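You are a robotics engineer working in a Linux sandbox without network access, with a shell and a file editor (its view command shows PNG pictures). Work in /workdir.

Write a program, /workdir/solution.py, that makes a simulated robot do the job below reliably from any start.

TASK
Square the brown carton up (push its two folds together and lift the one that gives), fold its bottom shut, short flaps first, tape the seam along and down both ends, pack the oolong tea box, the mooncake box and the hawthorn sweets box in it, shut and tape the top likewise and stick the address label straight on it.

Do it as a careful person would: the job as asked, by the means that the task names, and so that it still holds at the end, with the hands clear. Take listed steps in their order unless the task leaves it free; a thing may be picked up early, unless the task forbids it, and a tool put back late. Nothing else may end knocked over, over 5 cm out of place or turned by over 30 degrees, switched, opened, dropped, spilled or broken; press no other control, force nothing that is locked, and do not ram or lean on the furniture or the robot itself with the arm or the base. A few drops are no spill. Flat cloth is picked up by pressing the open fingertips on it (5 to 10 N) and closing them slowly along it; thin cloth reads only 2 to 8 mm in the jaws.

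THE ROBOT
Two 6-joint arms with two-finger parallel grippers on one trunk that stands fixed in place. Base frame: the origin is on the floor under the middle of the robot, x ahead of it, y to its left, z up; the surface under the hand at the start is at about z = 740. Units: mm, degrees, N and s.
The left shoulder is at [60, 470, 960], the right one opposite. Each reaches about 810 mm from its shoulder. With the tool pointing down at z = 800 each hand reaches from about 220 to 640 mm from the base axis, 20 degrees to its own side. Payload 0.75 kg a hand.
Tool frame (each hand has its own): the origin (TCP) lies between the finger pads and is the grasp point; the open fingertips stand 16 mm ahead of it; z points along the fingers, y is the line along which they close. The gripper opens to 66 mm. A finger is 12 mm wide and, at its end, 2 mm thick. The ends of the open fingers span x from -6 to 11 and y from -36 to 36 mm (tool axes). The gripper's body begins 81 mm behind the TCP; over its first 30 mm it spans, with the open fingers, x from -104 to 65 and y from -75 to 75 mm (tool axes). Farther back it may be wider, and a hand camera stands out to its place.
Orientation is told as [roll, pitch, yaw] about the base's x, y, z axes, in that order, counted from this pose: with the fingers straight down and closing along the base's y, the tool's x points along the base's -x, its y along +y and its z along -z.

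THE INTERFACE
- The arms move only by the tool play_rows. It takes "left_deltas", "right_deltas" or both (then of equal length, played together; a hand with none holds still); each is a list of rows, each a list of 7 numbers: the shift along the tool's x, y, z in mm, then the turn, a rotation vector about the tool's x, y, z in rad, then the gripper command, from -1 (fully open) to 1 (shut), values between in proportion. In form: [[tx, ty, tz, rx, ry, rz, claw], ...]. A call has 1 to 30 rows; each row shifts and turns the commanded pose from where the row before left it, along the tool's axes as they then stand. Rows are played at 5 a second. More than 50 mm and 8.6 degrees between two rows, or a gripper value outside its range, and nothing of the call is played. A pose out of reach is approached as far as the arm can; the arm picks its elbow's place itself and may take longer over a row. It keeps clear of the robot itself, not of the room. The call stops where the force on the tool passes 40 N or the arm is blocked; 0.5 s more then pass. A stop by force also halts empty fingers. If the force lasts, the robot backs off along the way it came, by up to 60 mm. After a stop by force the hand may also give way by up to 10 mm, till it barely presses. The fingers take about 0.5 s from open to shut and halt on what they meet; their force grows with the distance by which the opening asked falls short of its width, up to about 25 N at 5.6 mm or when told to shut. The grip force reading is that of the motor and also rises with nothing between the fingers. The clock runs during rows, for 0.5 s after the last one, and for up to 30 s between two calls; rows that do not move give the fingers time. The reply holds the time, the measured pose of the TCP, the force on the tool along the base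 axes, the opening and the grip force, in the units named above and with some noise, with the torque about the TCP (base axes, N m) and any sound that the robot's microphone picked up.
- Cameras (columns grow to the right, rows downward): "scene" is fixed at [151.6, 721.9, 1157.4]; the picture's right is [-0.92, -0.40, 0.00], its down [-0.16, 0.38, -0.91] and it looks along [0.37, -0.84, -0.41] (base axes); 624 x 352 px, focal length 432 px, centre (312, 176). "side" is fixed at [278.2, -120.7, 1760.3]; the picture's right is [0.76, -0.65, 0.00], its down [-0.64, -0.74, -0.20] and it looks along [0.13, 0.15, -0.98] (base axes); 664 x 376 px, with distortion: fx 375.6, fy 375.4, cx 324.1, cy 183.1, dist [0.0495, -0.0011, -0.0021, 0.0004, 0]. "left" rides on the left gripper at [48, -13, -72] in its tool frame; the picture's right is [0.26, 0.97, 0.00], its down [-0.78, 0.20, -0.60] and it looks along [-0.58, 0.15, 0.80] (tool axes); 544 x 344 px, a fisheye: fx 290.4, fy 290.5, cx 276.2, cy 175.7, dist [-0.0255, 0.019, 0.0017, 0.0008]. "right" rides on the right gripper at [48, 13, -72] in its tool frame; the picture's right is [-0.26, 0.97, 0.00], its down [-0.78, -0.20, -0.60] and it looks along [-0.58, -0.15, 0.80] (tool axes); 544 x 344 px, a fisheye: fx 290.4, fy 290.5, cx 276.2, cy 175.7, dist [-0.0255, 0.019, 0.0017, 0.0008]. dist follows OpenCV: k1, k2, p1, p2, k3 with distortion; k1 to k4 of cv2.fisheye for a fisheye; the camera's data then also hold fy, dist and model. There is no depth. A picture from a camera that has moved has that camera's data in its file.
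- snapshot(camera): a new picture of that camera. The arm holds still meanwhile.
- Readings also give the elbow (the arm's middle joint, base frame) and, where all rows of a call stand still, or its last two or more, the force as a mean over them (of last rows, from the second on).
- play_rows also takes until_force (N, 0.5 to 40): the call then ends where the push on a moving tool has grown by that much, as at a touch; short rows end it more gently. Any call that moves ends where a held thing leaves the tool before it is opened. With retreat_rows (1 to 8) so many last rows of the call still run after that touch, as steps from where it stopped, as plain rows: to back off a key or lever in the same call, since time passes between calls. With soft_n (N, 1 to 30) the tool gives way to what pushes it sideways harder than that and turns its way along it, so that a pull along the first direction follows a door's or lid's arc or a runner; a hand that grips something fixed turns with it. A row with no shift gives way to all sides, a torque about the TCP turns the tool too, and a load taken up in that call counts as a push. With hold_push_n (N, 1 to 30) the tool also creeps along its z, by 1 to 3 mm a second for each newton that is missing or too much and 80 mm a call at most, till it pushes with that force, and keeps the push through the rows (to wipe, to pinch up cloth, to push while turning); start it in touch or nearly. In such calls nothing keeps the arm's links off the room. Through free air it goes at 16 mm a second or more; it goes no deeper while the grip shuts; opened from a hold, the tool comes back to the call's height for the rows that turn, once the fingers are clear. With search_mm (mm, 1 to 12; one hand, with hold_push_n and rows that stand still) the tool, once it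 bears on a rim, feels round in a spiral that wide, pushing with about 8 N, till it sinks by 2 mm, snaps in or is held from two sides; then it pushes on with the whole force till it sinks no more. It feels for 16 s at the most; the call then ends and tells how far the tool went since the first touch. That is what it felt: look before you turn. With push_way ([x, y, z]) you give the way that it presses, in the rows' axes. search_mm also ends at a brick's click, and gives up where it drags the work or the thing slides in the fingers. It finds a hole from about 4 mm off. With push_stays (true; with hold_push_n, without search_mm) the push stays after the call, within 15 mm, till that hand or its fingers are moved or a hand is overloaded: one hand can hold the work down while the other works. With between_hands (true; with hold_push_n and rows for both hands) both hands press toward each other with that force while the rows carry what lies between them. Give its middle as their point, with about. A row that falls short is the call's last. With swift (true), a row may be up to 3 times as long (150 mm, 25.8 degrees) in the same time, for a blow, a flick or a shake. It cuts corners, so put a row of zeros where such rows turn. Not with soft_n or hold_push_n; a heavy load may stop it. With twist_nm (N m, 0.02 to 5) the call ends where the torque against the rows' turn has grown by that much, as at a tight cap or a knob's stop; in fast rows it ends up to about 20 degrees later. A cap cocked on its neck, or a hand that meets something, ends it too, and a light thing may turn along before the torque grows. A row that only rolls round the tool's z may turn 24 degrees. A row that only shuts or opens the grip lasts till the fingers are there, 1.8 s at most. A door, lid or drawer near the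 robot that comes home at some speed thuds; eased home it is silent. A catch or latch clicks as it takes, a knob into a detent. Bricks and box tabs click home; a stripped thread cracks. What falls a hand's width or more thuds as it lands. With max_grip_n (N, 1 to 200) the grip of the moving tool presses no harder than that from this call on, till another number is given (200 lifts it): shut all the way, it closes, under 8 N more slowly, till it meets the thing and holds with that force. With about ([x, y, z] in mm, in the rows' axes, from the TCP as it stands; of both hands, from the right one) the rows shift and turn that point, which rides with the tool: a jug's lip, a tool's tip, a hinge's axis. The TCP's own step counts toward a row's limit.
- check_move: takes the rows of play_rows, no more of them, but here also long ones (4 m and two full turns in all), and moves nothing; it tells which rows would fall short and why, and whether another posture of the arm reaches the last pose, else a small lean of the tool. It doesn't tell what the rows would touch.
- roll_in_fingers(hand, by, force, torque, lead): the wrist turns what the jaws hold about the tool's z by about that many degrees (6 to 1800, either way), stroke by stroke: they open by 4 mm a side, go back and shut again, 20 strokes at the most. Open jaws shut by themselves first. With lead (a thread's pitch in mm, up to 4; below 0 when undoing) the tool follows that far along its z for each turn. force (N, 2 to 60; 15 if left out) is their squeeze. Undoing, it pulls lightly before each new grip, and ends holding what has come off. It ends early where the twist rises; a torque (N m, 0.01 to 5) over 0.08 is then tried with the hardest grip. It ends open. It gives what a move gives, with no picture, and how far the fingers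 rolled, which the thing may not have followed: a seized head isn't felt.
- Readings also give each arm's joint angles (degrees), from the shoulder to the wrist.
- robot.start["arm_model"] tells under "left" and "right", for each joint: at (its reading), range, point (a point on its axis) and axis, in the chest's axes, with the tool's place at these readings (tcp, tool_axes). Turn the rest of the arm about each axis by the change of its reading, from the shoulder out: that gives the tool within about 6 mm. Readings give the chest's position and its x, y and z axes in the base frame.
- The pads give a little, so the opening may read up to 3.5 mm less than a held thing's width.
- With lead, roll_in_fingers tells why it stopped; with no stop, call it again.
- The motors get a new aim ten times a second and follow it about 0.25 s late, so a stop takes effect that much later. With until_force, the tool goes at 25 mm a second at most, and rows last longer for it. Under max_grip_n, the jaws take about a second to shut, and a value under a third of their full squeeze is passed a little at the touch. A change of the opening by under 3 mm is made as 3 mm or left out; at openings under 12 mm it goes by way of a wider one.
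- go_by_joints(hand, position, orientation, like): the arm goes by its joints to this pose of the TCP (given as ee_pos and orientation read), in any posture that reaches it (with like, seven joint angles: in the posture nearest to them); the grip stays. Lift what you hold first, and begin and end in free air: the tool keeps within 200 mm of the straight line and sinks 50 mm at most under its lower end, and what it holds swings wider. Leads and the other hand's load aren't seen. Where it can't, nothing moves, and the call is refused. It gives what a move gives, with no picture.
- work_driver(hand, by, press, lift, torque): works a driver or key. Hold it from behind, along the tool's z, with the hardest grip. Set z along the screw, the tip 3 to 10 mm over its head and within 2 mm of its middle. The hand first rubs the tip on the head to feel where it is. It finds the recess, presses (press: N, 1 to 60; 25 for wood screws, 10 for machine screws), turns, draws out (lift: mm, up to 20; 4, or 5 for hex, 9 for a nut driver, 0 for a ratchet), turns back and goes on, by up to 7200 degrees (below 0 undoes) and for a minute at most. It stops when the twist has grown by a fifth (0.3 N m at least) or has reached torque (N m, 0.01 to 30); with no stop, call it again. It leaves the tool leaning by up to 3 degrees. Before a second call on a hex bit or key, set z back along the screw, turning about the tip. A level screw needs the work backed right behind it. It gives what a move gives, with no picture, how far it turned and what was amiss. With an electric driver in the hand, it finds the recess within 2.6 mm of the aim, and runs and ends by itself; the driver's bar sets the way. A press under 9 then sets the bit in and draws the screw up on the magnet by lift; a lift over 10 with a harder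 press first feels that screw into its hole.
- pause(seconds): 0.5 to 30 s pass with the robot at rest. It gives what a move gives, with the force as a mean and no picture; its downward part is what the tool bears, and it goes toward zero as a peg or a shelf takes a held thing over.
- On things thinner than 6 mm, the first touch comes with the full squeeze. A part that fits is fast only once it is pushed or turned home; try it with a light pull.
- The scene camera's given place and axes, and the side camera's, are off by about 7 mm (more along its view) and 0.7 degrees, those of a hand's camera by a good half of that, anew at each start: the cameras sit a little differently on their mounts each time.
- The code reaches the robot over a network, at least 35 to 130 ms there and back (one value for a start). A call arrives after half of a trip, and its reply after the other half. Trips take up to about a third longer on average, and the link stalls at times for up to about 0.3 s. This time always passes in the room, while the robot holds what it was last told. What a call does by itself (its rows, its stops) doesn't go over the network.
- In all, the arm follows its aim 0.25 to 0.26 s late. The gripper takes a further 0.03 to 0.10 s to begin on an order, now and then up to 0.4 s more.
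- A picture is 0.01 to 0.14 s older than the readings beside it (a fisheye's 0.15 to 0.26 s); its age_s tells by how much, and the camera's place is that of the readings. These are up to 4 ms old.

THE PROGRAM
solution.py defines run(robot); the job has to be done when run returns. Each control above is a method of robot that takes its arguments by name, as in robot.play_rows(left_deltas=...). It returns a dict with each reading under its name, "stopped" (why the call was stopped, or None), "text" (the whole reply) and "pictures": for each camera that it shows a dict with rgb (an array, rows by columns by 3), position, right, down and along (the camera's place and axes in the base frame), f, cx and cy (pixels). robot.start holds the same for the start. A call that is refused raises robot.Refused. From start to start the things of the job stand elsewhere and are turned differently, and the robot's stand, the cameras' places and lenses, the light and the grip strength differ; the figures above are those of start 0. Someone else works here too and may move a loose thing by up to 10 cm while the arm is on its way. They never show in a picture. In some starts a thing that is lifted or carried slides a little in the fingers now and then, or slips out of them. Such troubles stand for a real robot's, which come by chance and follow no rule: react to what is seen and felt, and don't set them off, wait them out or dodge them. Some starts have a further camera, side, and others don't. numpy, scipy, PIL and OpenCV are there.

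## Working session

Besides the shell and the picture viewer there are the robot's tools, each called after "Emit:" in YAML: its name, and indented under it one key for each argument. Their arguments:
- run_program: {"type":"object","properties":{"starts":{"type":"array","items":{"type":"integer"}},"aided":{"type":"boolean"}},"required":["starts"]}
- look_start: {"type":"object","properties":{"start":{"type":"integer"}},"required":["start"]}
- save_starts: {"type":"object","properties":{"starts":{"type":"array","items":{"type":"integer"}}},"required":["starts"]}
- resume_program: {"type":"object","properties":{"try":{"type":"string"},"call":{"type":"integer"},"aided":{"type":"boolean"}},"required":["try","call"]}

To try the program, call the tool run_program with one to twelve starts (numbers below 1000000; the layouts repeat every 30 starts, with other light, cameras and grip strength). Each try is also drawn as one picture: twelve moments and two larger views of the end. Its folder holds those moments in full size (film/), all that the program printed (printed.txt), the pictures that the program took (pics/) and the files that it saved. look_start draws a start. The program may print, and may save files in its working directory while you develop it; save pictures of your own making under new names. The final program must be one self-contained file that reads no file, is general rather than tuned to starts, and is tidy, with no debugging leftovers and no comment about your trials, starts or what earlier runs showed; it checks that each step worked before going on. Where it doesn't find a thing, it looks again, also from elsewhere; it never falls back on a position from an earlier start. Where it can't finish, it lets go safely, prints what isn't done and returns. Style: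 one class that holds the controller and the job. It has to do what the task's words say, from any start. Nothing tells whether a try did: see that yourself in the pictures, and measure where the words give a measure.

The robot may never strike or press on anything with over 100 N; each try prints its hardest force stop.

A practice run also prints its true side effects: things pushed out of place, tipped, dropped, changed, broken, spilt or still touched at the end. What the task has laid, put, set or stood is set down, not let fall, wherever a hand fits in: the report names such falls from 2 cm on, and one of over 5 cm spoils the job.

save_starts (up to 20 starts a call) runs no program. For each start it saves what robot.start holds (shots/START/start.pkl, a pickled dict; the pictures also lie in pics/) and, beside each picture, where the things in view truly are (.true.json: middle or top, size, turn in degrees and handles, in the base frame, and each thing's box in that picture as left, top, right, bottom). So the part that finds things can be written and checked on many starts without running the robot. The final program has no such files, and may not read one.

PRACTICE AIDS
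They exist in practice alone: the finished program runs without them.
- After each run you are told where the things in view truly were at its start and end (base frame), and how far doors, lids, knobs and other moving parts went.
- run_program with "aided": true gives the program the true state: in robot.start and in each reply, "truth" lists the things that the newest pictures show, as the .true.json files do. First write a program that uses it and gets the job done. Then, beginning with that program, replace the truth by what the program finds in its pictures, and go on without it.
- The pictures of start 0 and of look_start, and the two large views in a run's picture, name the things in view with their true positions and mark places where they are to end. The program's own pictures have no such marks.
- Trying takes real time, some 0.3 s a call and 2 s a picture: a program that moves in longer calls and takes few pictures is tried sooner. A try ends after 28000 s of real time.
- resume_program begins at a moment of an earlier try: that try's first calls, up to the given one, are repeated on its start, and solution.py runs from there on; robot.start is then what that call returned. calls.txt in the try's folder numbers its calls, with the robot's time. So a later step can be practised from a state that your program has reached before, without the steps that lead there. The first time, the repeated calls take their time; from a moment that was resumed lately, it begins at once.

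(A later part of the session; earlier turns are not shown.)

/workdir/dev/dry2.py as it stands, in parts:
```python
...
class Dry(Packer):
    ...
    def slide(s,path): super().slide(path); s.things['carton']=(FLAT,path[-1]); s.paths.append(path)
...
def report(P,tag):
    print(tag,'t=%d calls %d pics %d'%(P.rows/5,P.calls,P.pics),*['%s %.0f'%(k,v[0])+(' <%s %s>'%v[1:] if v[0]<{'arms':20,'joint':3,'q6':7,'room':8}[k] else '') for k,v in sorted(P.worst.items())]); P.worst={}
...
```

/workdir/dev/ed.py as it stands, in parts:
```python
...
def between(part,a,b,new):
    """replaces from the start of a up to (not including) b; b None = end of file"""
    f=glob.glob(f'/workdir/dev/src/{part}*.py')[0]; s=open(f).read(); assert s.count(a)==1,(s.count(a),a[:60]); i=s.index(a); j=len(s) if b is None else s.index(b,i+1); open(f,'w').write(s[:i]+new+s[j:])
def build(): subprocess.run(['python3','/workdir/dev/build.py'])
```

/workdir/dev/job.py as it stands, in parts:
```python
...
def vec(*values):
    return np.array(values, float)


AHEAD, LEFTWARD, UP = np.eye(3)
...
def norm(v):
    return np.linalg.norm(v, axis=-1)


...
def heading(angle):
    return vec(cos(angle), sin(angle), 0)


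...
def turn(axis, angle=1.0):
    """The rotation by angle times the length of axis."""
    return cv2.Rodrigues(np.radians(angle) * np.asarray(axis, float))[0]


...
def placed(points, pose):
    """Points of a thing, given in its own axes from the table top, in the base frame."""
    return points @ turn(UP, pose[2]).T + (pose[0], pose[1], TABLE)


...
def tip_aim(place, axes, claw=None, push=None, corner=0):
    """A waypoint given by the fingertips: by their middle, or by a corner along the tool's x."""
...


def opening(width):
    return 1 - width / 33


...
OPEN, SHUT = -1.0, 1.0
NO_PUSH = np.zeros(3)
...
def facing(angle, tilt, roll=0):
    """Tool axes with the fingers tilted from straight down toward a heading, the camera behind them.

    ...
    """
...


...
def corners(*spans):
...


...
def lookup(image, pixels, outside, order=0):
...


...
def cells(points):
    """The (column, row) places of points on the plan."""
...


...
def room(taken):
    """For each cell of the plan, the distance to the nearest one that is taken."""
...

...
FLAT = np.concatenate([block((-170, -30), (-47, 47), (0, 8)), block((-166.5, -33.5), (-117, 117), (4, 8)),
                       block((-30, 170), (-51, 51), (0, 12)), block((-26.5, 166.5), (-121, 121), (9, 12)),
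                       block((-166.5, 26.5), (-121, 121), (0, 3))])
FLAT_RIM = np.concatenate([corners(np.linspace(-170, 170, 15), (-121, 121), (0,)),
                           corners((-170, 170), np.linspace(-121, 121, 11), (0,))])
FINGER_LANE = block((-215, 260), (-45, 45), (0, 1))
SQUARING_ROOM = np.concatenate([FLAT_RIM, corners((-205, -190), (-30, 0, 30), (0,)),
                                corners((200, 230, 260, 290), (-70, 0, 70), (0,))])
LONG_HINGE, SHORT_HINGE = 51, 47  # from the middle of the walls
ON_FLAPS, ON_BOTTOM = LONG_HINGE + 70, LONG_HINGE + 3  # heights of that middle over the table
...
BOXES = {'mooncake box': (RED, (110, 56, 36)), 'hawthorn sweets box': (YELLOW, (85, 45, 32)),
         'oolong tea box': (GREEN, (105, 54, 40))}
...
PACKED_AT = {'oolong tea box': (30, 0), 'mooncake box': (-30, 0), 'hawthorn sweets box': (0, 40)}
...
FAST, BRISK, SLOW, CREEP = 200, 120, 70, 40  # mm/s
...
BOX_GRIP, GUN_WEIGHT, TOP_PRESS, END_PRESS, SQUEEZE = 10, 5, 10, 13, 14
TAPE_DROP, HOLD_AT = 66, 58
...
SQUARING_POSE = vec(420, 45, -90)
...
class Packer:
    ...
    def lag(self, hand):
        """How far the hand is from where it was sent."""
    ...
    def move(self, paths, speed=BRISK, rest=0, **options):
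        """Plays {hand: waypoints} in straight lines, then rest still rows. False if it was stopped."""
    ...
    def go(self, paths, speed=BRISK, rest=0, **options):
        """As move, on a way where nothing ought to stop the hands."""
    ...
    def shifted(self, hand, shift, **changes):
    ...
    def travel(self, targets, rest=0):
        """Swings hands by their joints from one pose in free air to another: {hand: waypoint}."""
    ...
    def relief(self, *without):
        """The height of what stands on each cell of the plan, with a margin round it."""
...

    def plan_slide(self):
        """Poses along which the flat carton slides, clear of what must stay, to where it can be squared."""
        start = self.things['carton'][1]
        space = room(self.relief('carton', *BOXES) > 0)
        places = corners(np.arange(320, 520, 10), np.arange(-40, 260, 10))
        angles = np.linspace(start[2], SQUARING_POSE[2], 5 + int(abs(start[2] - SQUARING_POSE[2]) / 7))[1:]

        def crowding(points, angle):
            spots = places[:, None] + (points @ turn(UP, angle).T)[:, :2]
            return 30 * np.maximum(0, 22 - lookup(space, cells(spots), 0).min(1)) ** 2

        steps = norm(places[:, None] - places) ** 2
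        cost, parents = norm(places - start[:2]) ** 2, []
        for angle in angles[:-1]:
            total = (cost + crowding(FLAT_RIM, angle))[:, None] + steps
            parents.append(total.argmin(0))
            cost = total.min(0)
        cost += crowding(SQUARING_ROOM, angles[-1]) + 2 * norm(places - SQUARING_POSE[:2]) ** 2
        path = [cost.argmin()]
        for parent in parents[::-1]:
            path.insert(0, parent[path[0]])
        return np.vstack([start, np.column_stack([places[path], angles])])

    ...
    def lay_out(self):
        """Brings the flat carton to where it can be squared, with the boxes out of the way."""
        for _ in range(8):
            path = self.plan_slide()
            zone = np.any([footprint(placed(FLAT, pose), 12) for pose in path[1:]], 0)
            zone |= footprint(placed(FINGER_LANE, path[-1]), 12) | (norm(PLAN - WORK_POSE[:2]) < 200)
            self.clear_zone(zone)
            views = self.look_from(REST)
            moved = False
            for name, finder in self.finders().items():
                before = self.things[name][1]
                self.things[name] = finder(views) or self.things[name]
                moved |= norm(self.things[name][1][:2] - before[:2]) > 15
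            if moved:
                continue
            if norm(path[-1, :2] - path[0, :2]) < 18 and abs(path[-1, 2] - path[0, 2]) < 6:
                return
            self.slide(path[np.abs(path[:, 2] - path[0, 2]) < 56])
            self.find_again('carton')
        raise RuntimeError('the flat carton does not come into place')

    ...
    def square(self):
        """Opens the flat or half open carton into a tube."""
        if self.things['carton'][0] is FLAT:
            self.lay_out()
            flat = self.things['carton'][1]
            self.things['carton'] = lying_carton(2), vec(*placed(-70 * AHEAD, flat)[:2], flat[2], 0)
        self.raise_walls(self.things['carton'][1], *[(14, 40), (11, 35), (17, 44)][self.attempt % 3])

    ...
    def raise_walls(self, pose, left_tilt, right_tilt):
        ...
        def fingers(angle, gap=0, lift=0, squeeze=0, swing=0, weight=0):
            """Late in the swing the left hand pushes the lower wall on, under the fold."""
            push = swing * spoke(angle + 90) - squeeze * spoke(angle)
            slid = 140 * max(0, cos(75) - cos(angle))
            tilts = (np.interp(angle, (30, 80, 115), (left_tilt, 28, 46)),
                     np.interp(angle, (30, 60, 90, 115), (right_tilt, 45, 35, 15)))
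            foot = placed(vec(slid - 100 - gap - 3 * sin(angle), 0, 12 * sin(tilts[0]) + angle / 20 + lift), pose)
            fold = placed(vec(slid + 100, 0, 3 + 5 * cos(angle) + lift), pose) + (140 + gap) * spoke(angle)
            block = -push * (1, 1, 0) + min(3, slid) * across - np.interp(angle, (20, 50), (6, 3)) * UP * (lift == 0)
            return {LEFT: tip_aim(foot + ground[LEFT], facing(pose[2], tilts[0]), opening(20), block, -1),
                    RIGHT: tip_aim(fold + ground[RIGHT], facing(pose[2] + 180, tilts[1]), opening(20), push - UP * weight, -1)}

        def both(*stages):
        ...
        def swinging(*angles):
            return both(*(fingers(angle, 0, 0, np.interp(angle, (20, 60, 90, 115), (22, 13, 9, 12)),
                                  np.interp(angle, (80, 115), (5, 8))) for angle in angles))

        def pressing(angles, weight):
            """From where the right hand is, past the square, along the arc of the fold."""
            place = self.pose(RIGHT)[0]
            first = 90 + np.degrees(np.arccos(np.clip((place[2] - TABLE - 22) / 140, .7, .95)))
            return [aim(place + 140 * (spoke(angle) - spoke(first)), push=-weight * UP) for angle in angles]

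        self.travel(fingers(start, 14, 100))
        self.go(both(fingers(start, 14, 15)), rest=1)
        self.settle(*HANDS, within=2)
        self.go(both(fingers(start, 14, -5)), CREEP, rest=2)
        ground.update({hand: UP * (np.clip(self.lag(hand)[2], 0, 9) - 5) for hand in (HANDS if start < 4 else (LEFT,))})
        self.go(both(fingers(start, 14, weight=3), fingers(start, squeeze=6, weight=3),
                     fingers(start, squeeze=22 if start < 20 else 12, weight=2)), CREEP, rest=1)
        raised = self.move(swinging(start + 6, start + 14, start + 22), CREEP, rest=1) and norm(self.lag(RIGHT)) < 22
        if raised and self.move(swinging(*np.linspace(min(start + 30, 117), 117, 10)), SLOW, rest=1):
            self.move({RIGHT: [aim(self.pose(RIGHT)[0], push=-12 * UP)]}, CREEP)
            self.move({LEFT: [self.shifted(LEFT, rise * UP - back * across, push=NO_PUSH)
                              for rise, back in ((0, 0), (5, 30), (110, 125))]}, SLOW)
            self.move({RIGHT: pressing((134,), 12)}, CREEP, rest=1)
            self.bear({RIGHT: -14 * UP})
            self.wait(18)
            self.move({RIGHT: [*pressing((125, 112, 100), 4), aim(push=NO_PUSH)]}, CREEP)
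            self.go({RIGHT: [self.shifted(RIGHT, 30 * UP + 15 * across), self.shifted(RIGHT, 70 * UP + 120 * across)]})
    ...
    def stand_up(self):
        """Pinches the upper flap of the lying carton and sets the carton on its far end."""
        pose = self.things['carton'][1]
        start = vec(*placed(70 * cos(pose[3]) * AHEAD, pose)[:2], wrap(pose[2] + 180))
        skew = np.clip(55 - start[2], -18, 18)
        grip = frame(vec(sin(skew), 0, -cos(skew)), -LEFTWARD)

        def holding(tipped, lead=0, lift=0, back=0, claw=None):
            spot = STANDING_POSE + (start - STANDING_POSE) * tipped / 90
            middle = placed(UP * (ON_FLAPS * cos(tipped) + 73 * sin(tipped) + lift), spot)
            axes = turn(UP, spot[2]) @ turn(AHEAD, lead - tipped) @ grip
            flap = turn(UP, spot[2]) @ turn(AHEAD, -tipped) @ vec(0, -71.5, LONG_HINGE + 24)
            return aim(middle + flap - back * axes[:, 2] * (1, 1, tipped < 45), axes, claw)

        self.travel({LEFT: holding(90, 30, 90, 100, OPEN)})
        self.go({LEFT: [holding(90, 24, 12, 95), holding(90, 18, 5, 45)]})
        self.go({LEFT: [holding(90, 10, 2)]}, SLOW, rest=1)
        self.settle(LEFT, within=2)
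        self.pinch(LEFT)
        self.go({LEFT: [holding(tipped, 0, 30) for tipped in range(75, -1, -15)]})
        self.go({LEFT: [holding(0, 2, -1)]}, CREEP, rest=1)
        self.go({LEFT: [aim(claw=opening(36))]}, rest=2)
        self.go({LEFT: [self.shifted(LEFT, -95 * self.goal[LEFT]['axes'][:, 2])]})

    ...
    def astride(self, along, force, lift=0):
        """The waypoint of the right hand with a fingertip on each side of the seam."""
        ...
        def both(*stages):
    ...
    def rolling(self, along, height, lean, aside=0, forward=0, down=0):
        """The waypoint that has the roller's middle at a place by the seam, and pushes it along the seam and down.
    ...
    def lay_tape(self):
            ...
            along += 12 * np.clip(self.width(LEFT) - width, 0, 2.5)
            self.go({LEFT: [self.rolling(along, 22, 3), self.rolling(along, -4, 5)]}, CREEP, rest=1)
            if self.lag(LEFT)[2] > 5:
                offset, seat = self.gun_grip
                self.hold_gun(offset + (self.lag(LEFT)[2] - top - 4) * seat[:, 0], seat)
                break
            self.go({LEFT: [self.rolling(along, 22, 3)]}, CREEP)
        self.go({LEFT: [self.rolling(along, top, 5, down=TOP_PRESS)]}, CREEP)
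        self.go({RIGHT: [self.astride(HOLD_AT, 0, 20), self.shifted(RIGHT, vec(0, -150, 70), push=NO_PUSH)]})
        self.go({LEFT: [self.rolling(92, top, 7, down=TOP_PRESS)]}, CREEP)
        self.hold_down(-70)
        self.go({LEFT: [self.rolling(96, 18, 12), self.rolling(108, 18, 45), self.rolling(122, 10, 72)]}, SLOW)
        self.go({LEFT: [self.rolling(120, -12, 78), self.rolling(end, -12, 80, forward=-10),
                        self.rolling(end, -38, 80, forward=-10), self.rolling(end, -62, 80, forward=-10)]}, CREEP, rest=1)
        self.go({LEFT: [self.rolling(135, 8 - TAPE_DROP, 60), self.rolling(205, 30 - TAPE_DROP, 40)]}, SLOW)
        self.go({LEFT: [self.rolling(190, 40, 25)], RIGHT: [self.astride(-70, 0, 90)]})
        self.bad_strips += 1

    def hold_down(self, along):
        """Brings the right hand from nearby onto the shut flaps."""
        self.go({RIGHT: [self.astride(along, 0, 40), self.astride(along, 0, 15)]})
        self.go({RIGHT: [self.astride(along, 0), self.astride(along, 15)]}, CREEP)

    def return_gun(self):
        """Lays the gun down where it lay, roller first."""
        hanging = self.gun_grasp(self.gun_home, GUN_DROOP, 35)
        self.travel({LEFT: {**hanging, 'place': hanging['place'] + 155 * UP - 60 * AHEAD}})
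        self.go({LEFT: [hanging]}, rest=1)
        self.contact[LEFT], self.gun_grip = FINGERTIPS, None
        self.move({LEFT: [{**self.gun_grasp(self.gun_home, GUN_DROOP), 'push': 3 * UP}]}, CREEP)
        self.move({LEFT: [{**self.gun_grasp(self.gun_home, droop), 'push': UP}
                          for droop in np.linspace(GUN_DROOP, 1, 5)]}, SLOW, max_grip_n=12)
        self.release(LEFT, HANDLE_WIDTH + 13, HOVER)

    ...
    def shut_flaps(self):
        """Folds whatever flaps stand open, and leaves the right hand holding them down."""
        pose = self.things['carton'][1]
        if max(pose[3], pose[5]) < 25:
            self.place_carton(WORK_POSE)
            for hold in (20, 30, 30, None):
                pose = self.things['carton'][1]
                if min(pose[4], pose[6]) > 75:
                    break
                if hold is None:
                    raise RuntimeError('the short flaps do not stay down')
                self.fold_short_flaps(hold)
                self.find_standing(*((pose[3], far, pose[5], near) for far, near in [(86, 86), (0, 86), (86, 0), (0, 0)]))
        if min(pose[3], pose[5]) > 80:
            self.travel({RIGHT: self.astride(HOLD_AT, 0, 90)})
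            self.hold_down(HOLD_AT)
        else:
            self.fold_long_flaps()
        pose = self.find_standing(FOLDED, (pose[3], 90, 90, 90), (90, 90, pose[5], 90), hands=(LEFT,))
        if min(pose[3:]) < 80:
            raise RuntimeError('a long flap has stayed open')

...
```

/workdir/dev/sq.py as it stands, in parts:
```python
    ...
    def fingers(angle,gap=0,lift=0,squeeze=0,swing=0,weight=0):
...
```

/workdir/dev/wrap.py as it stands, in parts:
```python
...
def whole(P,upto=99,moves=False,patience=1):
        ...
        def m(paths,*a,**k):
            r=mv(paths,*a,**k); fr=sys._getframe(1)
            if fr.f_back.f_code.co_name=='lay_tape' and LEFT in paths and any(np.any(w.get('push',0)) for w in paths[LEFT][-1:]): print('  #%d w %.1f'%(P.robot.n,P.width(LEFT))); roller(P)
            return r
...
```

```bash
cd /workdir; cat dev/dry3.py; head -60 dev/dry2.py
```

```text
"""dry run of the later steps"""
import sys; sys.path.insert(0,'/workdir/dev')
from dry2 import *
def load(n):
    job.fit=realfit; P=Dry(n); st=pickle.load(open(f'/tmp/lay{n}.pkl','rb')); P.__dict__.update(st); P.worst={}; P.rows=P.calls=P.pics=0
    P.finders=lambda:{n:(lambda V,n=n:P.things[n]) for n in P.things}; job.fit=lambda f,g,*a,**k:(np.array(g,float),1.); P.lay_out=lambda:0
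    P.is_taped=lambda *a:True; P.find_packed=lambda n,v:vec(PACKED_AT[n][0],0,40); P.moves=[]
    return P
def later(P):
    return [('square',P.square),('stand',lambda:P.stand_up(ON_FLAPS)),('seal',P.seal),('turn',P.turn_over),('place',lambda:P.place_carton(WORK_POSE)),('spread',P.spread_flaps)]+[(n[:4],lambda n=n:P.pack_box(n)) for n in PACKED_AT]+[('seal',P.seal),('label',P.label)]
if __name__=='__main__':
  for n in map(int,sys.argv[1:]):
    P=load(n)
    for name,f in later(P):
        try: f()
        except RuntimeError as e: print('FAIL',n,name,e,[x.lineno for x in traceback.extract_tb(sys.exc_info()[2])][1:-2]); break
        if len(sys.argv)==2 or any(v[0]<{'arms':20,'joint':3,'q6':7,'room':8}[k] for k,v in P.worst.items()): report(P,'%d %s'%(n,name))
        P.worst={}
"""kinematic dry run of the real program on saved start pictures: python3 dev/dry2.py first_step last_step starts..."""
import sys,pickle,copy; sys.path.insert(0,'/workdir/dev')
from wrap import *
def arm(h,q,w=40):
    e,wr,_,_,Q=links(h,q); p=wr+200*Q[:,2]; t=np.linspace(0,1,9)[:,None]
    P=hand_points(w); mid=np.concatenate([corners((0,),(-50,0,50),(-97,)),corners((-92,),(0,),(-130,)),corners((0,),(0,),(-30,-60,-130,-170,-210))])
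    X=np.concatenate([p+P@Q.T,p+mid@Q.T,e+(wr-e)*t,SHOULDER[h]+(e-SHOULDER[h])*t]); return X,np.r_[np.zeros(len(P)),22,22,22,28,15,25,35,35,38,np.full(18,38)]
class Dry(Packer):
    dry=True
    def __init__(s,n):
        st=pickle.load(open(f'/workdir/shots/{n}/start.pkl','rb')); s.rows=0; s.calls=0; s.pics=0; s.worst={}; s.n=n
        class R:
            start=st; Refused=KeyError; n=0; truth={}
            def snapshot(r,camera): return dict(pictures=st['pictures'])
            def play_rows(r,**k):
                s.calls+=1; rows=next(v for a,v in k.items() if 'deltas' in a); s.rows+=len(rows)+3
                for a,v in k.items():
                    if 'deltas' in a:
                        v=np.array(v); assert norm(v[:,:3]).max()<50 and np.degrees(norm(v[:,3:6]).max())<8.6,(norm(v[:,:3]).max(),np.degrees(norm(v[:,3:6]).max()))
                s.check(); return dict(st,stopped=None,text='heard: rip snap')
            def go_by_joints(r,**k):
                h=k['hand']; s.track[h]=[dict(s.goal[h],**aim(*forward(h,q)),q=q) for q in np.linspace(s.goal[h]['q'],np.delete(k['like'],2)*JOINT_SENSE[h],12)]; w=s.worst.get('q6',(99,'','')); s.check(); s.worst['q6']=w
                s.calls+=1; s.rows+=10; return dict(st,stopped=None,text='')
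            def pause(r,seconds): s.rows+=5*seconds; return dict(st,stopped=None,text='')
        s.ready=False; s.track={h:[] for h in HANDS}; super().__init__(R()); s.V=Packer.look(s,*HANDS,*s.fixed_cameras); s.ready=True; s.step=''
    def joints(s,h): return s.goal[h]['q'] if s.ready else super().joints(h)
    def row_to(s,h,g): s.track[h].append(g); return super().row_to(h,g)
    def note(s,k,v,info=''):
        if v<s.worst.get(k,(1e9,))[0]: s.worst[k]=(v,s.step,info)
    def check(s):
        fn=[f.name for f in traceback.extract_stack() if f.filename.endswith('job.py') and f.name not in('move','go')][-2:]; s.step='.'.join(fn)
        rel=None if s.furniture is None else s.relief('carton',*BOXES,*(['gun'] if 'gun' in s.step or 'tape' in s.step else []),*(['feeder'] if 'label' in s.step else []))
        for i in range(max(map(len,s.track.values()))):
            G={h:s.track[h][i] if s.track[h] else s.goal[h] for h in HANDS}; B={h:arm(h,G[h]['q'],33*(1-G[h]['claw'])) for h in HANDS}
            if getattr(s,'gun_grip',None) is not None:
                p,Q=s.gun_grip; X=np.concatenate([corners(np.linspace(-150,-30,5),(-19,),(0,)),corners((35,),(8,),(0,))+33*np.array([heading(a) for a in range(0,360,45)]),corners((100,140),(-45,),(0,))])
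                B[LEFT]=(np.vstack([B[LEFT][0],G[LEFT]['place']+(p+X@Q.T)@G[LEFT]['axes'].T]),np.r_[B[LEFT][1],np.full(5,18),np.full(10,28)])
            D=norm(B[LEFT][0][:,None]-B[RIGHT][0])-B[LEFT][1][:,None]-B[RIGHT][1]; s.note('arms',D.min(),tuple(map(int,np.unravel_index(D.argmin(),D.shape))))
            for h in HANDS:
                if not s.track[h]: continue
                s.note('joint',joint_margin(G[h]['q']),(h[0],G[h]['q'].round())); s.note('q6',abs(G[h]['q'][4]),h[0])
                if rel is not None:
                    X,r=B[h]; H=lookup(rel,cells(X),0); c=np.where((H>0)|(np.arange(len(X))>19),X[:,2]-r-TABLE-H,99); s.note('room',c.min(),(h[0],int(c.argmin()),X[c.argmin()].round()))
        s.track={h:[] for h in HANDS}
    def calibrate(s):
        from pnp import truepose
        from lay import truth
        T=truth(s.n); fl=s.find_flat(s.V); gun=T.get('red tape gun')
        if gun: g=vec(*gun['centre'][:2],gun['yaw'])
        else: g=search([(GUN_HANDLE, share(s.V, 44, (RED,))), (GUN_HUB, share(s.V, 54, (RED,))),(GUN_ROLL, share(s.V, 50, (RED, TAPE, YELLOW)))],range(0,360,6),PLAN[...,1]>200)[0]
        L=T['address label']; s.things={'carton':fl,'gun':(GUN_BULK,g),'feeder':(np.concatenate([LABEL,FEEDER]),vec(*L['centre'][:2],wrap(L['yaw']+90,180))),**{n:(box_shape(BOXES[n][1]),vec(*T[n]['centre'][:2],T[n]['yaw'])) for n in BOXES}}
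        s.finders=lambda:{n:(lambda V,n=n:s.things[n]) for n in s.things}; s.find_flat=lambda V:s.things['carton']; job.fit=lambda f,g,*a,**k:(np.array(g,float),1.)
        s.adjust=lambda *a:True; super().calibrate(); return s.V
    def look(s,*c): s.pics+=len(c) or 4; return s.V
    def holds(s,*a): return True
    def draw_box(s,n):
        d=s.drag; T={}; s.drag=lambda t,f:(T.update(t),d(t,f)); super().draw_box(n); del s.drag; t=list(T.values())[0]; s.things[n][1][:2]+=(t[1]-t[0])[:2]; s.moves.append('draw')
    def slide(s,path): super().slide(path); s.things['carton']=(FLAT,path[-1]); s.paths.append(path)
    def shift_box(s,n,z): b=s.things[n][1]; super().shift_box(n,z); s.moves.append(n[:3])
realfit=job.fit
```

```bash
cd /workdir; sed -n 60,100p dev/dry2.py; ls /tmp/lay*.pkl | wc -l; cat > /tmp/e.py <<'E'
import sys; sys.path.insert(0,'dev'); from ed import *
rep('50','''[(14, 40), (11, 35), (17, 44)]''','''[(10, 33), (7, 29), (13, 37)]''')
rep('50','''UP * (np.clip(self.lag(hand)[2], 0, 9) - 5) for''','''UP * (np.clip(self.lag(hand)[2], 0, 9) - 7) for''')
rep('50','''        self.go(both(fingers(start, 14, weight=3), fingers(start, squeeze=6, weight=3),
                     fingers(start, squeeze=22 if start < 20 else 12, weight=2)), CREEP, rest=1)
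        raised = self.move(swinging(start + 6, start + 14, start + 22), CREEP, rest=1) and norm(self.lag(RIGHT)) < 22
        if raised and''','''        self.go(both(fingers(start, 14, weight=3), fingers(start, squeeze=6, weight=4),
                     fingers(start, squeeze=20 if start < 10 else 12, weight=4)), CREEP, rest=1)
        if (gripped() and self.move(swinging(start + 6, start + 14, start + 22), CREEP, rest=1) and gripped()
                and''')
rep('50','''        def pressing(angles, weight):''','''        def gripped():
            """Whether the carton is between the hands: a finger that has slipped off runs ahead."""
            return (self.lag(LEFT) - self.lag(RIGHT)) @ across < 38

        def pressing(angles, weight):''')
rep('50','(22, 13, 9, 12)','(20, 13, 9, 12)')
rep('50','np.interp(angle, (20, 50), (6, 3))','np.interp(angle, (20, 50), (5, 3))')
between('40','    def plan_slide(','    def slide(','''    def plan_slide(self, last):
        """Poses along which the flat carton slides, clear of what must stay, till it can be squared at a heading.

        Returns their cost and the poses.
        """
        start = self.things['carton'][1]
        space = room(self.relief('carton', *BOXES) > 0)
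        places = corners(np.arange(320, 520, 10), np.arange(-40, 260, 10))
        angles = np.linspace(start[2], last, 5 + int(abs(start[2] - last) / 7))[1:]

        def crowding(points, angle):
            spots = places[:, None] + (points @ turn(UP, angle).T)[:, :2]
            return 30 * np.maximum(0, 22 - lookup(space, cells(spots), 0).min(1)) ** 2

        steps = norm(places[:, None] - places) ** 2
        cost, parents = norm(places - start[:2]) ** 2, []
        for angle in angles[:-1]:
            total = (cost + crowding(FLAT_RIM, angle))[:, None] + steps
            parents.append(total.argmin(0))
            cost = total.min(0)
        cost += 4 * crowding(SQUARING_ROOM, last) + norm(places - SQUARING_POSE[:2]) ** 2
        path = [cost.argmin()]
        for parent in parents[::-1]:
            path.insert(0, parent[path[0]])
        cost = cost.min() + 6 * (last - SQUARING_POSE[2]) ** 2 + 30 * abs(last - start[2])
        return cost, np.vstack([start, np.column_stack([places[path], angles])])

''')
rep('40','''            path = self.plan_slide()
''','''            _, path = min(map(self.plan_slide, SQUARING_POSE[2] + np.arange(-28, 8, 7)), key=lambda plan: plan[0])
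''')
rep('20','''corners((200, 230, 260, 290), (-70, 0, 70), (0,))])''','''corners((200, 235, 270), (-70, 0, 70), (0,)),
                                corners((300,), (-25, 25), (0,))])''')
build()
E
python3 /tmp/e.py
```

```text
realfit=job.fit
def picture(P,start):
    im=np.dstack([255-np.minimum(P.furniture,120)*1.5]*3).astype(np.uint8); im[P.table_top]=(200,255,200)
    for T,c in((start,(255,0,0)),(P.things,(0,0,255))):
        for s,p in T.values(): cv2.polylines(im,list(np.int32(cells(placed(s,p)))),True,c)
    for path in P.paths:
        for p in path: cv2.polylines(im,[np.int32(cells(placed(block((-170,170),(-121,121),(0,1))[4],p)))],True,(0,160,160))
    im=im[::-1,::-1][20:,30:-10].copy(); cv2.putText(im,str(P.n),(2,14),0,.5,(0,0,0)); return im
def report(P,tag):
    print(tag,'t=%d calls %d pics %d'%(P.rows/5,P.calls,P.pics),*['%s %.0f'%(k,v[0])+(' <%s %s>'%v[1:] if v[0]<{'arms':20,'joint':3,'q6':7,'room':8}[k] else '') for k,v in sorted(P.worst.items())]); P.worst={}
if __name__=='__main__':
    ims=[]
    for n in map(int,sys.argv[1:]) if sys.argv[1:] else range(30):
        job.fit=realfit; P=Dry(n); start={}; P.paths=[]; P.moves=[]
        try:
            P.survey(); start=dict(P.things); P.lay_out()
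        except RuntimeError as e: print('FAIL',e)
        report(P,'%2d moves %d%s slides %d end %s'%(n,len(P.moves),'D'*P.moves.count('draw'),len(P.paths),P.things['carton'][1].round())); ims.append(picture(P,start))
        P.robot=None; pickle.dump({k:v for k,v in P.__dict__.items() if not callable(v) and k not in('V','robot')},open(f'/tmp/lay{n}.pkl','wb'))
    ims+=[ims[0]*0]*(-len(ims)%6); cv2.imwrite('/workdir/v/m.png',np.vstack([np.hstack(ims[i:i+6]) for i in range(0,len(ims),6)]))
30
```

```bash
cd /workdir; cat > /tmp/e.py <<'E'
import sys; sys.path.insert(0,'dev'); from ed import *
rep('60','''        self.go({RIGHT: [self.astride(HOLD_AT, 0, 20), self.shifted(RIGHT, vec(0, -150, 70), push=NO_PUSH)]})
        self.go({LEFT: [self.rolling(92, top, 7, down=TOP_PRESS)]}, CREEP)
        self.hold_down(-70)
''','''        self.go({RIGHT: [self.astride(HOLD_AT, 0, 15), self.beside(0, 15)]})
        self.go({RIGHT: [self.beside(0), self.beside(15)]}, CREEP)
        for along in (0, 92):
            self.go({LEFT: [self.rolling(along, top, 7, down=TOP_PRESS)]}, CREEP)
            if self.lag(LEFT)[2] < -12:
                raise RuntimeError('the roller has left the carton')
        self.go({RIGHT: [self.beside(0, 15), self.astride(-70, 0, 15)]})
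        self.go({RIGHT: [self.astride(-70, 0), self.astride(-70, 15)]}, CREEP)
''')
between('60','    def hold_down(','    def return_gun','''    def beside(self, force, lift=0):
        """The waypoint of the right hand beside the gun's way, where it keeps the tape from dragging the carton."""
        pose = self.things['carton'][1]
        return tip_aim(placed(vec(-20, -57, self.level + ON_BOTTOM + lift), pose), facing(pose[2] + 75, 45),
                       opening(30), -force * UP, 1)

''')
rep('60','''            self.hold_down(HOLD_AT)
''','''            self.go({RIGHT: [self.astride(HOLD_AT, 0, 15)]})
            self.go({RIGHT: [self.astride(HOLD_AT, 0), self.astride(HOLD_AT, 15)]}, CREEP)
''')
build()
E
python3 /tmp/e.py; cat > dev/dry3.py <<'E'
"""dry run of the later steps"""
import sys; sys.path.insert(0,'/workdir/dev')
from dry2 import *
def load(n):
    job.fit=realfit; P=Dry(n); st=pickle.load(open(f'/tmp/lay{n}.pkl','rb')); P.__dict__.update(st); P.worst={}; P.rows=P.calls=P.pics=0
    P.things['carton']=FLAT,P.things['carton'][1]
    P.finders=lambda:{n:(lambda V,n=n:P.things[n]) for n in P.things}; job.fit=lambda f,g,*a,**k:(np.array(g,float),1.); P.lay_out=lambda:0
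    P.is_taped=lambda *a:True; P.find_packed=lambda n,v:vec(PACKED_AT[n][0],0,40); P.moves=[]; P.find_box=lambda n,v:P.things[n]
    lag=P.lag; P.lag=lambda h:lag(h)+UP*(5 if sys._getframe(1).f_code.co_name in('raise_walls','<dictcomp>') else 14 if sys._getframe(1).f_code.co_name=='lay_tape' else 0)
    return P
if __name__=='__main__':
  for n in map(int,sys.argv[2:] or range(30)):
    P=load(n)
    for name,f,c in P.steps()[1:int(sys.argv[1])]:
        try: f(); c()
        except RuntimeError as e: print('FAIL',n,name,e,[x.lineno for x in traceback.extract_tb(sys.exc_info()[2])][1:-2]); break
        if len(sys.argv)==3 or any(v[0]<{'arms':20,'joint':3,'q6':7,'room':8}[k] for k,v in P.worst.items()): report(P,'%d %s'%(n,name[:12]))
        P.worst={}
E
sed -i 's/s.adjust=lambda \*a:True; super/s.adjust=lambda *a:1; super/' dev/dry2.py; (python3 dev/dry2.py $(seq 0 14) > /tmp/d1.txt 2>&1 &  python3 dev/dry2.py $(seq 15 29) > /tmp/d2.txt 2>&1; wait); cat /tmp/d1.txt /tmp/d2.txt | cut -c1-220
```

```text
Traceback (most recent call last):
  File "/workdir/dev/dry2.py", line 3, in <module>
    from wrap import *
  File "/workdir/dev/wrap.py", line 3, in <module>
    import job; from job import *
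    ^^^^^^^^^^
  File "/workdir/dev/job.py", line 1211
    if (gripped() and self.move(swinging(start + 6, start + 14, start + 22), CREEP, rest=1) and gripped()
       ^
SyntaxError: '(' was never closed
Traceback (most recent call last):
  File "/workdir/dev/dry2.py", line 3, in <module>
    from wrap import *
  File "/workdir/dev/wrap.py", line 3, in <module>
    import job; from job import *
    ^^^^^^^^^^
  File "/workdir/dev/job.py", line 1211
    if (gripped() and self.move(swinging(start + 6, start + 14, start + 22), CREEP, rest=1) and gripped()
       ^
SyntaxError: '(' was never closed
```

```bash
cd /workdir; cat > /tmp/e.py <<'E'
import sys; sys.path.insert(0,'dev'); from ed import *
rep('50','''117, 10)), SLOW, rest=1):''','''117, 10)), SLOW, rest=1)):''')
build()
E
python3 /tmp/e.py; export OMP_NUM_THREADS=1 OPENBLAS_NUM_THREADS=1; (python3 dev/dry2.py $(seq 0 14) > /tmp/d1.txt 2>&1 &  python3 dev/dry2.py $(seq 15 29) > /tmp/d2.txt 2>&1; wait); cat /tmp/d1.txt /tmp/d2.txt | sed -E 's/t=[0-9]+ calls [0-9]+ pics [0-9]+//; s/np.float64//g' | cut -c1-200
```

```text
 0 moves 2 slides 2 end [420.  50. -90.]  arms 44 joint 7 q6 28 room 43
 1 moves 2 slides 2 end [420.  50. -90.]  arms 34 joint 1 <slide.drag ('r', array([-54.,  69.,  41.,   0.,  25., -54.]))> q6 25 room 34
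 2 moves 2 slides 1 end [420.  60. -90.]  arms 32 joint 17 q6 27 room 44
 3 moves 2 slides 1 end [430.  50. -90.]  arms 30 joint 15 q6 22 room 44
 4 moves 1 slides 1 end [410.  60. -97.]  arms 37 joint 15 q6 27 room 44
 5 moves 4D slides 1 end [410.  60. -90.]  arms 42 joint 7 q6 25 room 39
 6 moves 1 slides 2 end [390.  50. -97.]  arms 26 joint 6 q6 31 room 44
 7 moves 0 slides 0 end [429.  47. -89.]  arms 189 joint 18 q6 19 room 99
 8 moves 2 slides 1 end [410.  50. -90.]  arms 34 joint 15 q6 28 room 8
 9 moves 2 slides 3 end [ 380.   60. -104.]  arms 29 joint 7 q6 19 room 16
10 moves 1 slides 1 end [410.  50. -90.]  arms 33 joint 14 q6 29 room 44
11 moves 1 slides 1 end [430.  60. -90.]  arms 31 joint 4 q6 29 room 44
12 moves 1 slides 1 end [410.  30. -97.]  arms 45 joint 14 q6 24 room 19
13 moves 1 slides 1 end [400.  60. -97.]  arms 30 joint 17 q6 28 room 44
14 moves 1 slides 1 end [410.  40. -90.]  arms 43 joint 14 q6 25 room 44
15 moves 2 slides 2 end [ 410.   50. -104.]  arms 44 joint 8 q6 24 room 44
16 moves 2 slides 2 end [410.  60. -90.]  arms 30 joint 19 q6 20 room 44
17 moves 2 slides 1 end [410.  60. -90.]  arms 33 joint 14 q6 15 room 8 <shift_box.take_box ('r', 14, array([ 535., -172.,  823.]))>
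18 moves 0 slides 2 end [410.  50. -97.]  arms 37 joint 15 q6 27 room 44
19 moves 2 slides 2 end [420.  50. -90.]  arms 34 joint 8 q6 29 room 44
20 moves 1 slides 1 end [390.  40. -97.]  arms 52 joint 13 q6 27 room 44
21 moves 2 slides 2 end [420.  40. -90.]  arms 33 joint 8 q6 20 room 44
22 moves 1 slides 1 end [430.  50. -90.]  arms 71 joint 23 q6 15 room 44
23 moves 1 slides 1 end [410.  60. -97.]  arms 38 joint 16 q6 25 room 44
24 moves 2 slides 2 end [420.  50. -90.]  arms 30 joint 13 q6 29 room 40
25 moves 1 slides 1 end [ 370.  110. -104.]  arms 28 joint 10 q6 23 room 14
26 moves 2 slides 1 end [410.  70. -97.]  arms 29 joint 13 q6 30 room 44
27 moves 2 slides 1 end [430.  60. -90.]  arms 30 joint 19 q6 25 room 44
28 moves 2 slides 2 end [420.  50. -90.]  arms 42 joint 6 q6 23 room 44
29 moves 2 slides 2 end [420.  60. -90.]  arms 41 joint 6 q6 29 room 40
```

```bash
cd /workdir; export OMP_NUM_THREADS=1 OPENBLAS_NUM_THREADS=1; (python3 dev/dry3.py 3 $(seq 0 14) > /tmp/d1.txt 2>&1 &  python3 dev/dry3.py 3 $(seq 15 29) > /tmp/d2.txt 2>&1; wait); cat /tmp/d1.txt /tmp/d2.txt | sed -E 's/t=[0-9]+ calls [0-9]+ pics [0-9]+//; s/np.float64//g; s/array//g; s/  +/ /g' | cut -c1-200; python3 dev/dry3.py 11 2 | sed -E 's/np.float64//g; s/array//g; s/  +/ /g' | cut -c1-220
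```

```text
4 stand it on arms 167 joint 22 q6 31 room 8 <stand_up ('l', 21, ([183., 46., 843.]))>
5 stand it on arms 163 joint 22 q6 35 room 8 <stand_up ('l', 21, ([187., 18., 843.]))>
6 stand it on arms 162 joint 22 q6 33 room -3 <stand_up ('l', 21, ([186., 26., 832.]))>
7 square the c arms 118 joint 23 q6 34 room 6 <square.raise_walls ('l', 50, ([453., 323., 804.]))>
8 stand it on arms 159 joint 22 q6 36 room 8 <stand_up ('l', 21, ([187., 8., 843.]))>
9 stand it on arms 168 joint 22 q6 29 room -4 <stand_up ('l', 20, ([189., 51., 831.]))>
10 stand it on arms 159 joint 22 q6 36 room 8 <stand_up ('l', 21, ([187., 8., 843.]))>
12 square the c arms 118 joint 27 q6 26 room -13 <square.raise_walls ('l', 50, ([468., 258., 785.]))>
12 stand it on arms 154 joint 22 q6 33 room 8 <stand_up ('l', 21, ([183., 16., 843.]))>
13 stand it on arms 167 joint 22 q6 32 room 2 <stand_up ('l', 21, ([184., 41., 837.]))>
14 stand it on arms 155 joint 22 q6 36 room 8 <stand_up ('l', 21, ([187., -2., 843.]))>
15 square the c arms 118 joint 24 q6 19 room -8 <square.raise_walls ('l', 46, ([440., 294., 790.]))>
15 stand it on arms 165 joint 22 q6 27 room 8 <stand_up ('l', 21, ([183., 63., 843.]))>
16 square the c arms 118 joint 25 q6 32 room 6 <square.raise_walls ('l', 46, ([380., 335., 804.]))>
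16 stand it on arms 163 joint 22 q6 35 room 8 <stand_up ('l', 21, ([187., 18., 843.]))>
17 stand it on arms 163 joint 22 q6 35 room 8 <stand_up ('l', 21, ([187., 18., 843.]))>
18 stand it on arms 163 joint 22 q6 32 room 8 <stand_up ('l', 21, ([183., 36., 843.]))>
20 stand it on arms 158 joint 22 q6 33 room -3 <stand_up ('l', 21, ([186., 16., 832.]))>
21 square the c arms 118 joint 27 q6 34 room -4 <square.raise_walls ('l', 50, ([450., 294., 794.]))>
23 stand it on arms 167 joint 22 q6 31 room 8 <stand_up ('l', 21, ([183., 46., 843.]))>
25 square the c arms 118 joint 23 q6 14 room -4 <square.raise_walls ('l', 46, ([402., 364., 794.]))>
25 stand it on arms 182 joint 22 q6 27 room -5 <stand_up ('l', 31, ([188., 148., 830.]))>
26 stand it on arms 170 joint 22 q6 31 room 8 <stand_up ('l', 21, ([183., 56., 843.]))>
2 square the c t=48 calls 13 pics 4 arms 118 joint 23 q6 33 room 23
2 stand it on t=68 calls 22 pics 8 arms 164 joint 22 q6 35 room 13
2 shut and tap t=234 calls 81 pics 32 arms -2 <seal.lay_tape (116, 39)> joint 4 q6 20 room -49 <release.bear ('l', 0, ([412., 427., 749.]))>
2 turn the car t=282 calls 96 pics 36 arms 148 joint 24 q6 22 room 23
2 spread the t t=315 calls 109 pics 44 arms 42 joint 29 q6 28 room 99
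2 pack the ool t=371 calls 133 pics 61 arms 167 joint 23 q6 15 room 38
2 pack the moo t=403 calls 149 pics 74 arms 198 joint 22 q6 30 room 48
2 pack the haw t=436 calls 165 pics 87 arms 215 joint 25 q6 43 room 44
2 shut and tap t=607 calls 224 pics 111 arms -2 <seal.lay_tape (116, 39)> joint 4 q6 15 room -49 <release.bear ('l', 0, ([412., 427., 749.]))>
2 stick the la t=663 calls 251 pics 123 arms 35 joint 10 q6 23 room 7 <label.stick_label ('r', 29, ([ 188., -110., 842.]))>
```

```bash
cd /workdir; cat > /tmp/e.py <<'E'
import sys; sys.path.insert(0,'dev'); from ed import *
rep('20','corners((-205, -190), (-30, 0, 30), (0,))','corners((-240, -205), (-25, 0, 25), (0,))')
rep('50','''        self.travel({LEFT: holding(90, 30, 90, 100, OPEN)})
        self.go({LEFT: [holding(90, 24, 12, 95), holding(90, 18, 5, 45)]})
        self.go({LEFT: [holding(90, 10, 2)]}, SLOW, rest=1)''','''        steep = np.interp(start[0], (380, 425), (9, 0))  # to stay over the shelf
        self.travel({LEFT: holding(90, 30 + steep / 2, 90, 100, OPEN)})
        self.go({LEFT: [holding(90, 24 + steep / 2, 12, 95), holding(90, 18 + steep, 5, 45)]})
        self.go({LEFT: [holding(90, 10 + steep, 2)]}, SLOW, rest=1)''')
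rep('50','''[holding(tipped, 0, 30) for tipped in range(75, -1, -15)]''','''[holding(tipped, steep * tipped / 90, 30) for tipped in range(75, -1, -15)]''')
build()
E
python3 /tmp/e.py; sed -i "s/fn=\[f.name for f in traceback/fn=['%s:%d'%(f.name,f.lineno) for f in traceback/" dev/dry2.py; export OMP_NUM_THREADS=1 OPENBLAS_NUM_THREADS=1; L1="4 6 7 9 12 13"; L2="15 16 20 21 25 2"; (sh -c "python3 dev/dry2.py $L1; python3 dev/dry3.py 3 $L1" > /tmp/d1.txt 2>&1 &  sh -c "python3 dev/dry2.py $L2; python3 dev/dry3.py 3 $L2" > /tmp/d2.txt 2>&1; wait); cat /tmp/d1.txt /tmp/d2.txt | sed -E 's/t=[0-9]+ calls [0-9]+ pics [0-9]+//; s/np.float64//g; s/array//g; s/  +/ /g' | cut -c1-200; python3 dev/dry3.py 4 2 | sed -E 's/np.float64//g; s/array//g; s/  +/ /g' | cut -c1-220 | tail -1; grep -n "def lay_tape" dev/job.py
```

```text
 4 moves 1 slides 1 end [410. 60. -97.] arms 37 joint 15 q6 27 room 44
 6 moves 1 slides 2 end [390. 50. -97.] arms 26 joint 6 q6 31 room 44
 7 moves 0 slides 0 end [429. 47. -89.] arms 189 joint 18 q6 19 room 99
 9 moves 2 slides 3 end [ 380. 60. -104.] arms 29 joint 7 q6 19 room 16
12 moves 1 slides 1 end [390. 20. -90.] arms 41 joint 14 q6 24 room 19
13 moves 1 slides 1 end [400. 60. -97.] arms 30 joint 17 q6 28 room 44
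7 square the c arms 118 joint 23 q6 34 room 6 <square:1155.raise_walls:1212 ('l', 50, ([453., 323., 804.]))>
12 square the c arms 118 joint 30 q6 31 room -0 <square:1155.raise_walls:1212 ('l', 48, ([390., 284., 798.]))>
15 moves 2 slides 2 end [390. 30. -97.] arms 44 joint 8 q6 24 room 44
16 moves 2 slides 2 end [410. 60. -90.] arms 30 joint 19 q6 20 room 44
20 moves 1 slides 1 end [390. 40. -97.] arms 52 joint 13 q6 27 room 44
21 moves 2 slides 2 end [420. 40. -83.] arms 32 joint 8 q6 20 room 44
25 moves 1 slides 1 end [ 400. 110. -118.] arms 35 joint 10 q6 23 room 14
 2 moves 2 slides 1 end [420. 60. -90.] arms 32 joint 17 q6 27 room 44
15 square the c arms 118 joint 28 q6 25 room -0 <square:1155.raise_walls:1212 ('l', 48, ([422., 292., 798.]))>
16 square the c arms 118 joint 25 q6 32 room 6 <square:1155.raise_walls:1212 ('l', 46, ([380., 335., 804.]))>
21 square the c arms 118 joint 24 q6 28 room 4 <square:1155.raise_walls:1212 ('l', 46, ([357., 307., 802.]))>
25 square the c arms 118 joint 20 q6 2 <square:1155.raise_walls:1209 r> room 9
FAIL 25 stand it on end the left hand does not reach [ 446. 68. 1029.] [1248]
2 shut and tap t=234 calls 81 pics 32 arms -2 <seal:1599.lay_tape:1509 (116, 39)> joint 4 q6 20 room -49 <release:979.bear:694 ('l', 0, ([412., 427., 749.]))>
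1490:    def lay_tape(self):
```

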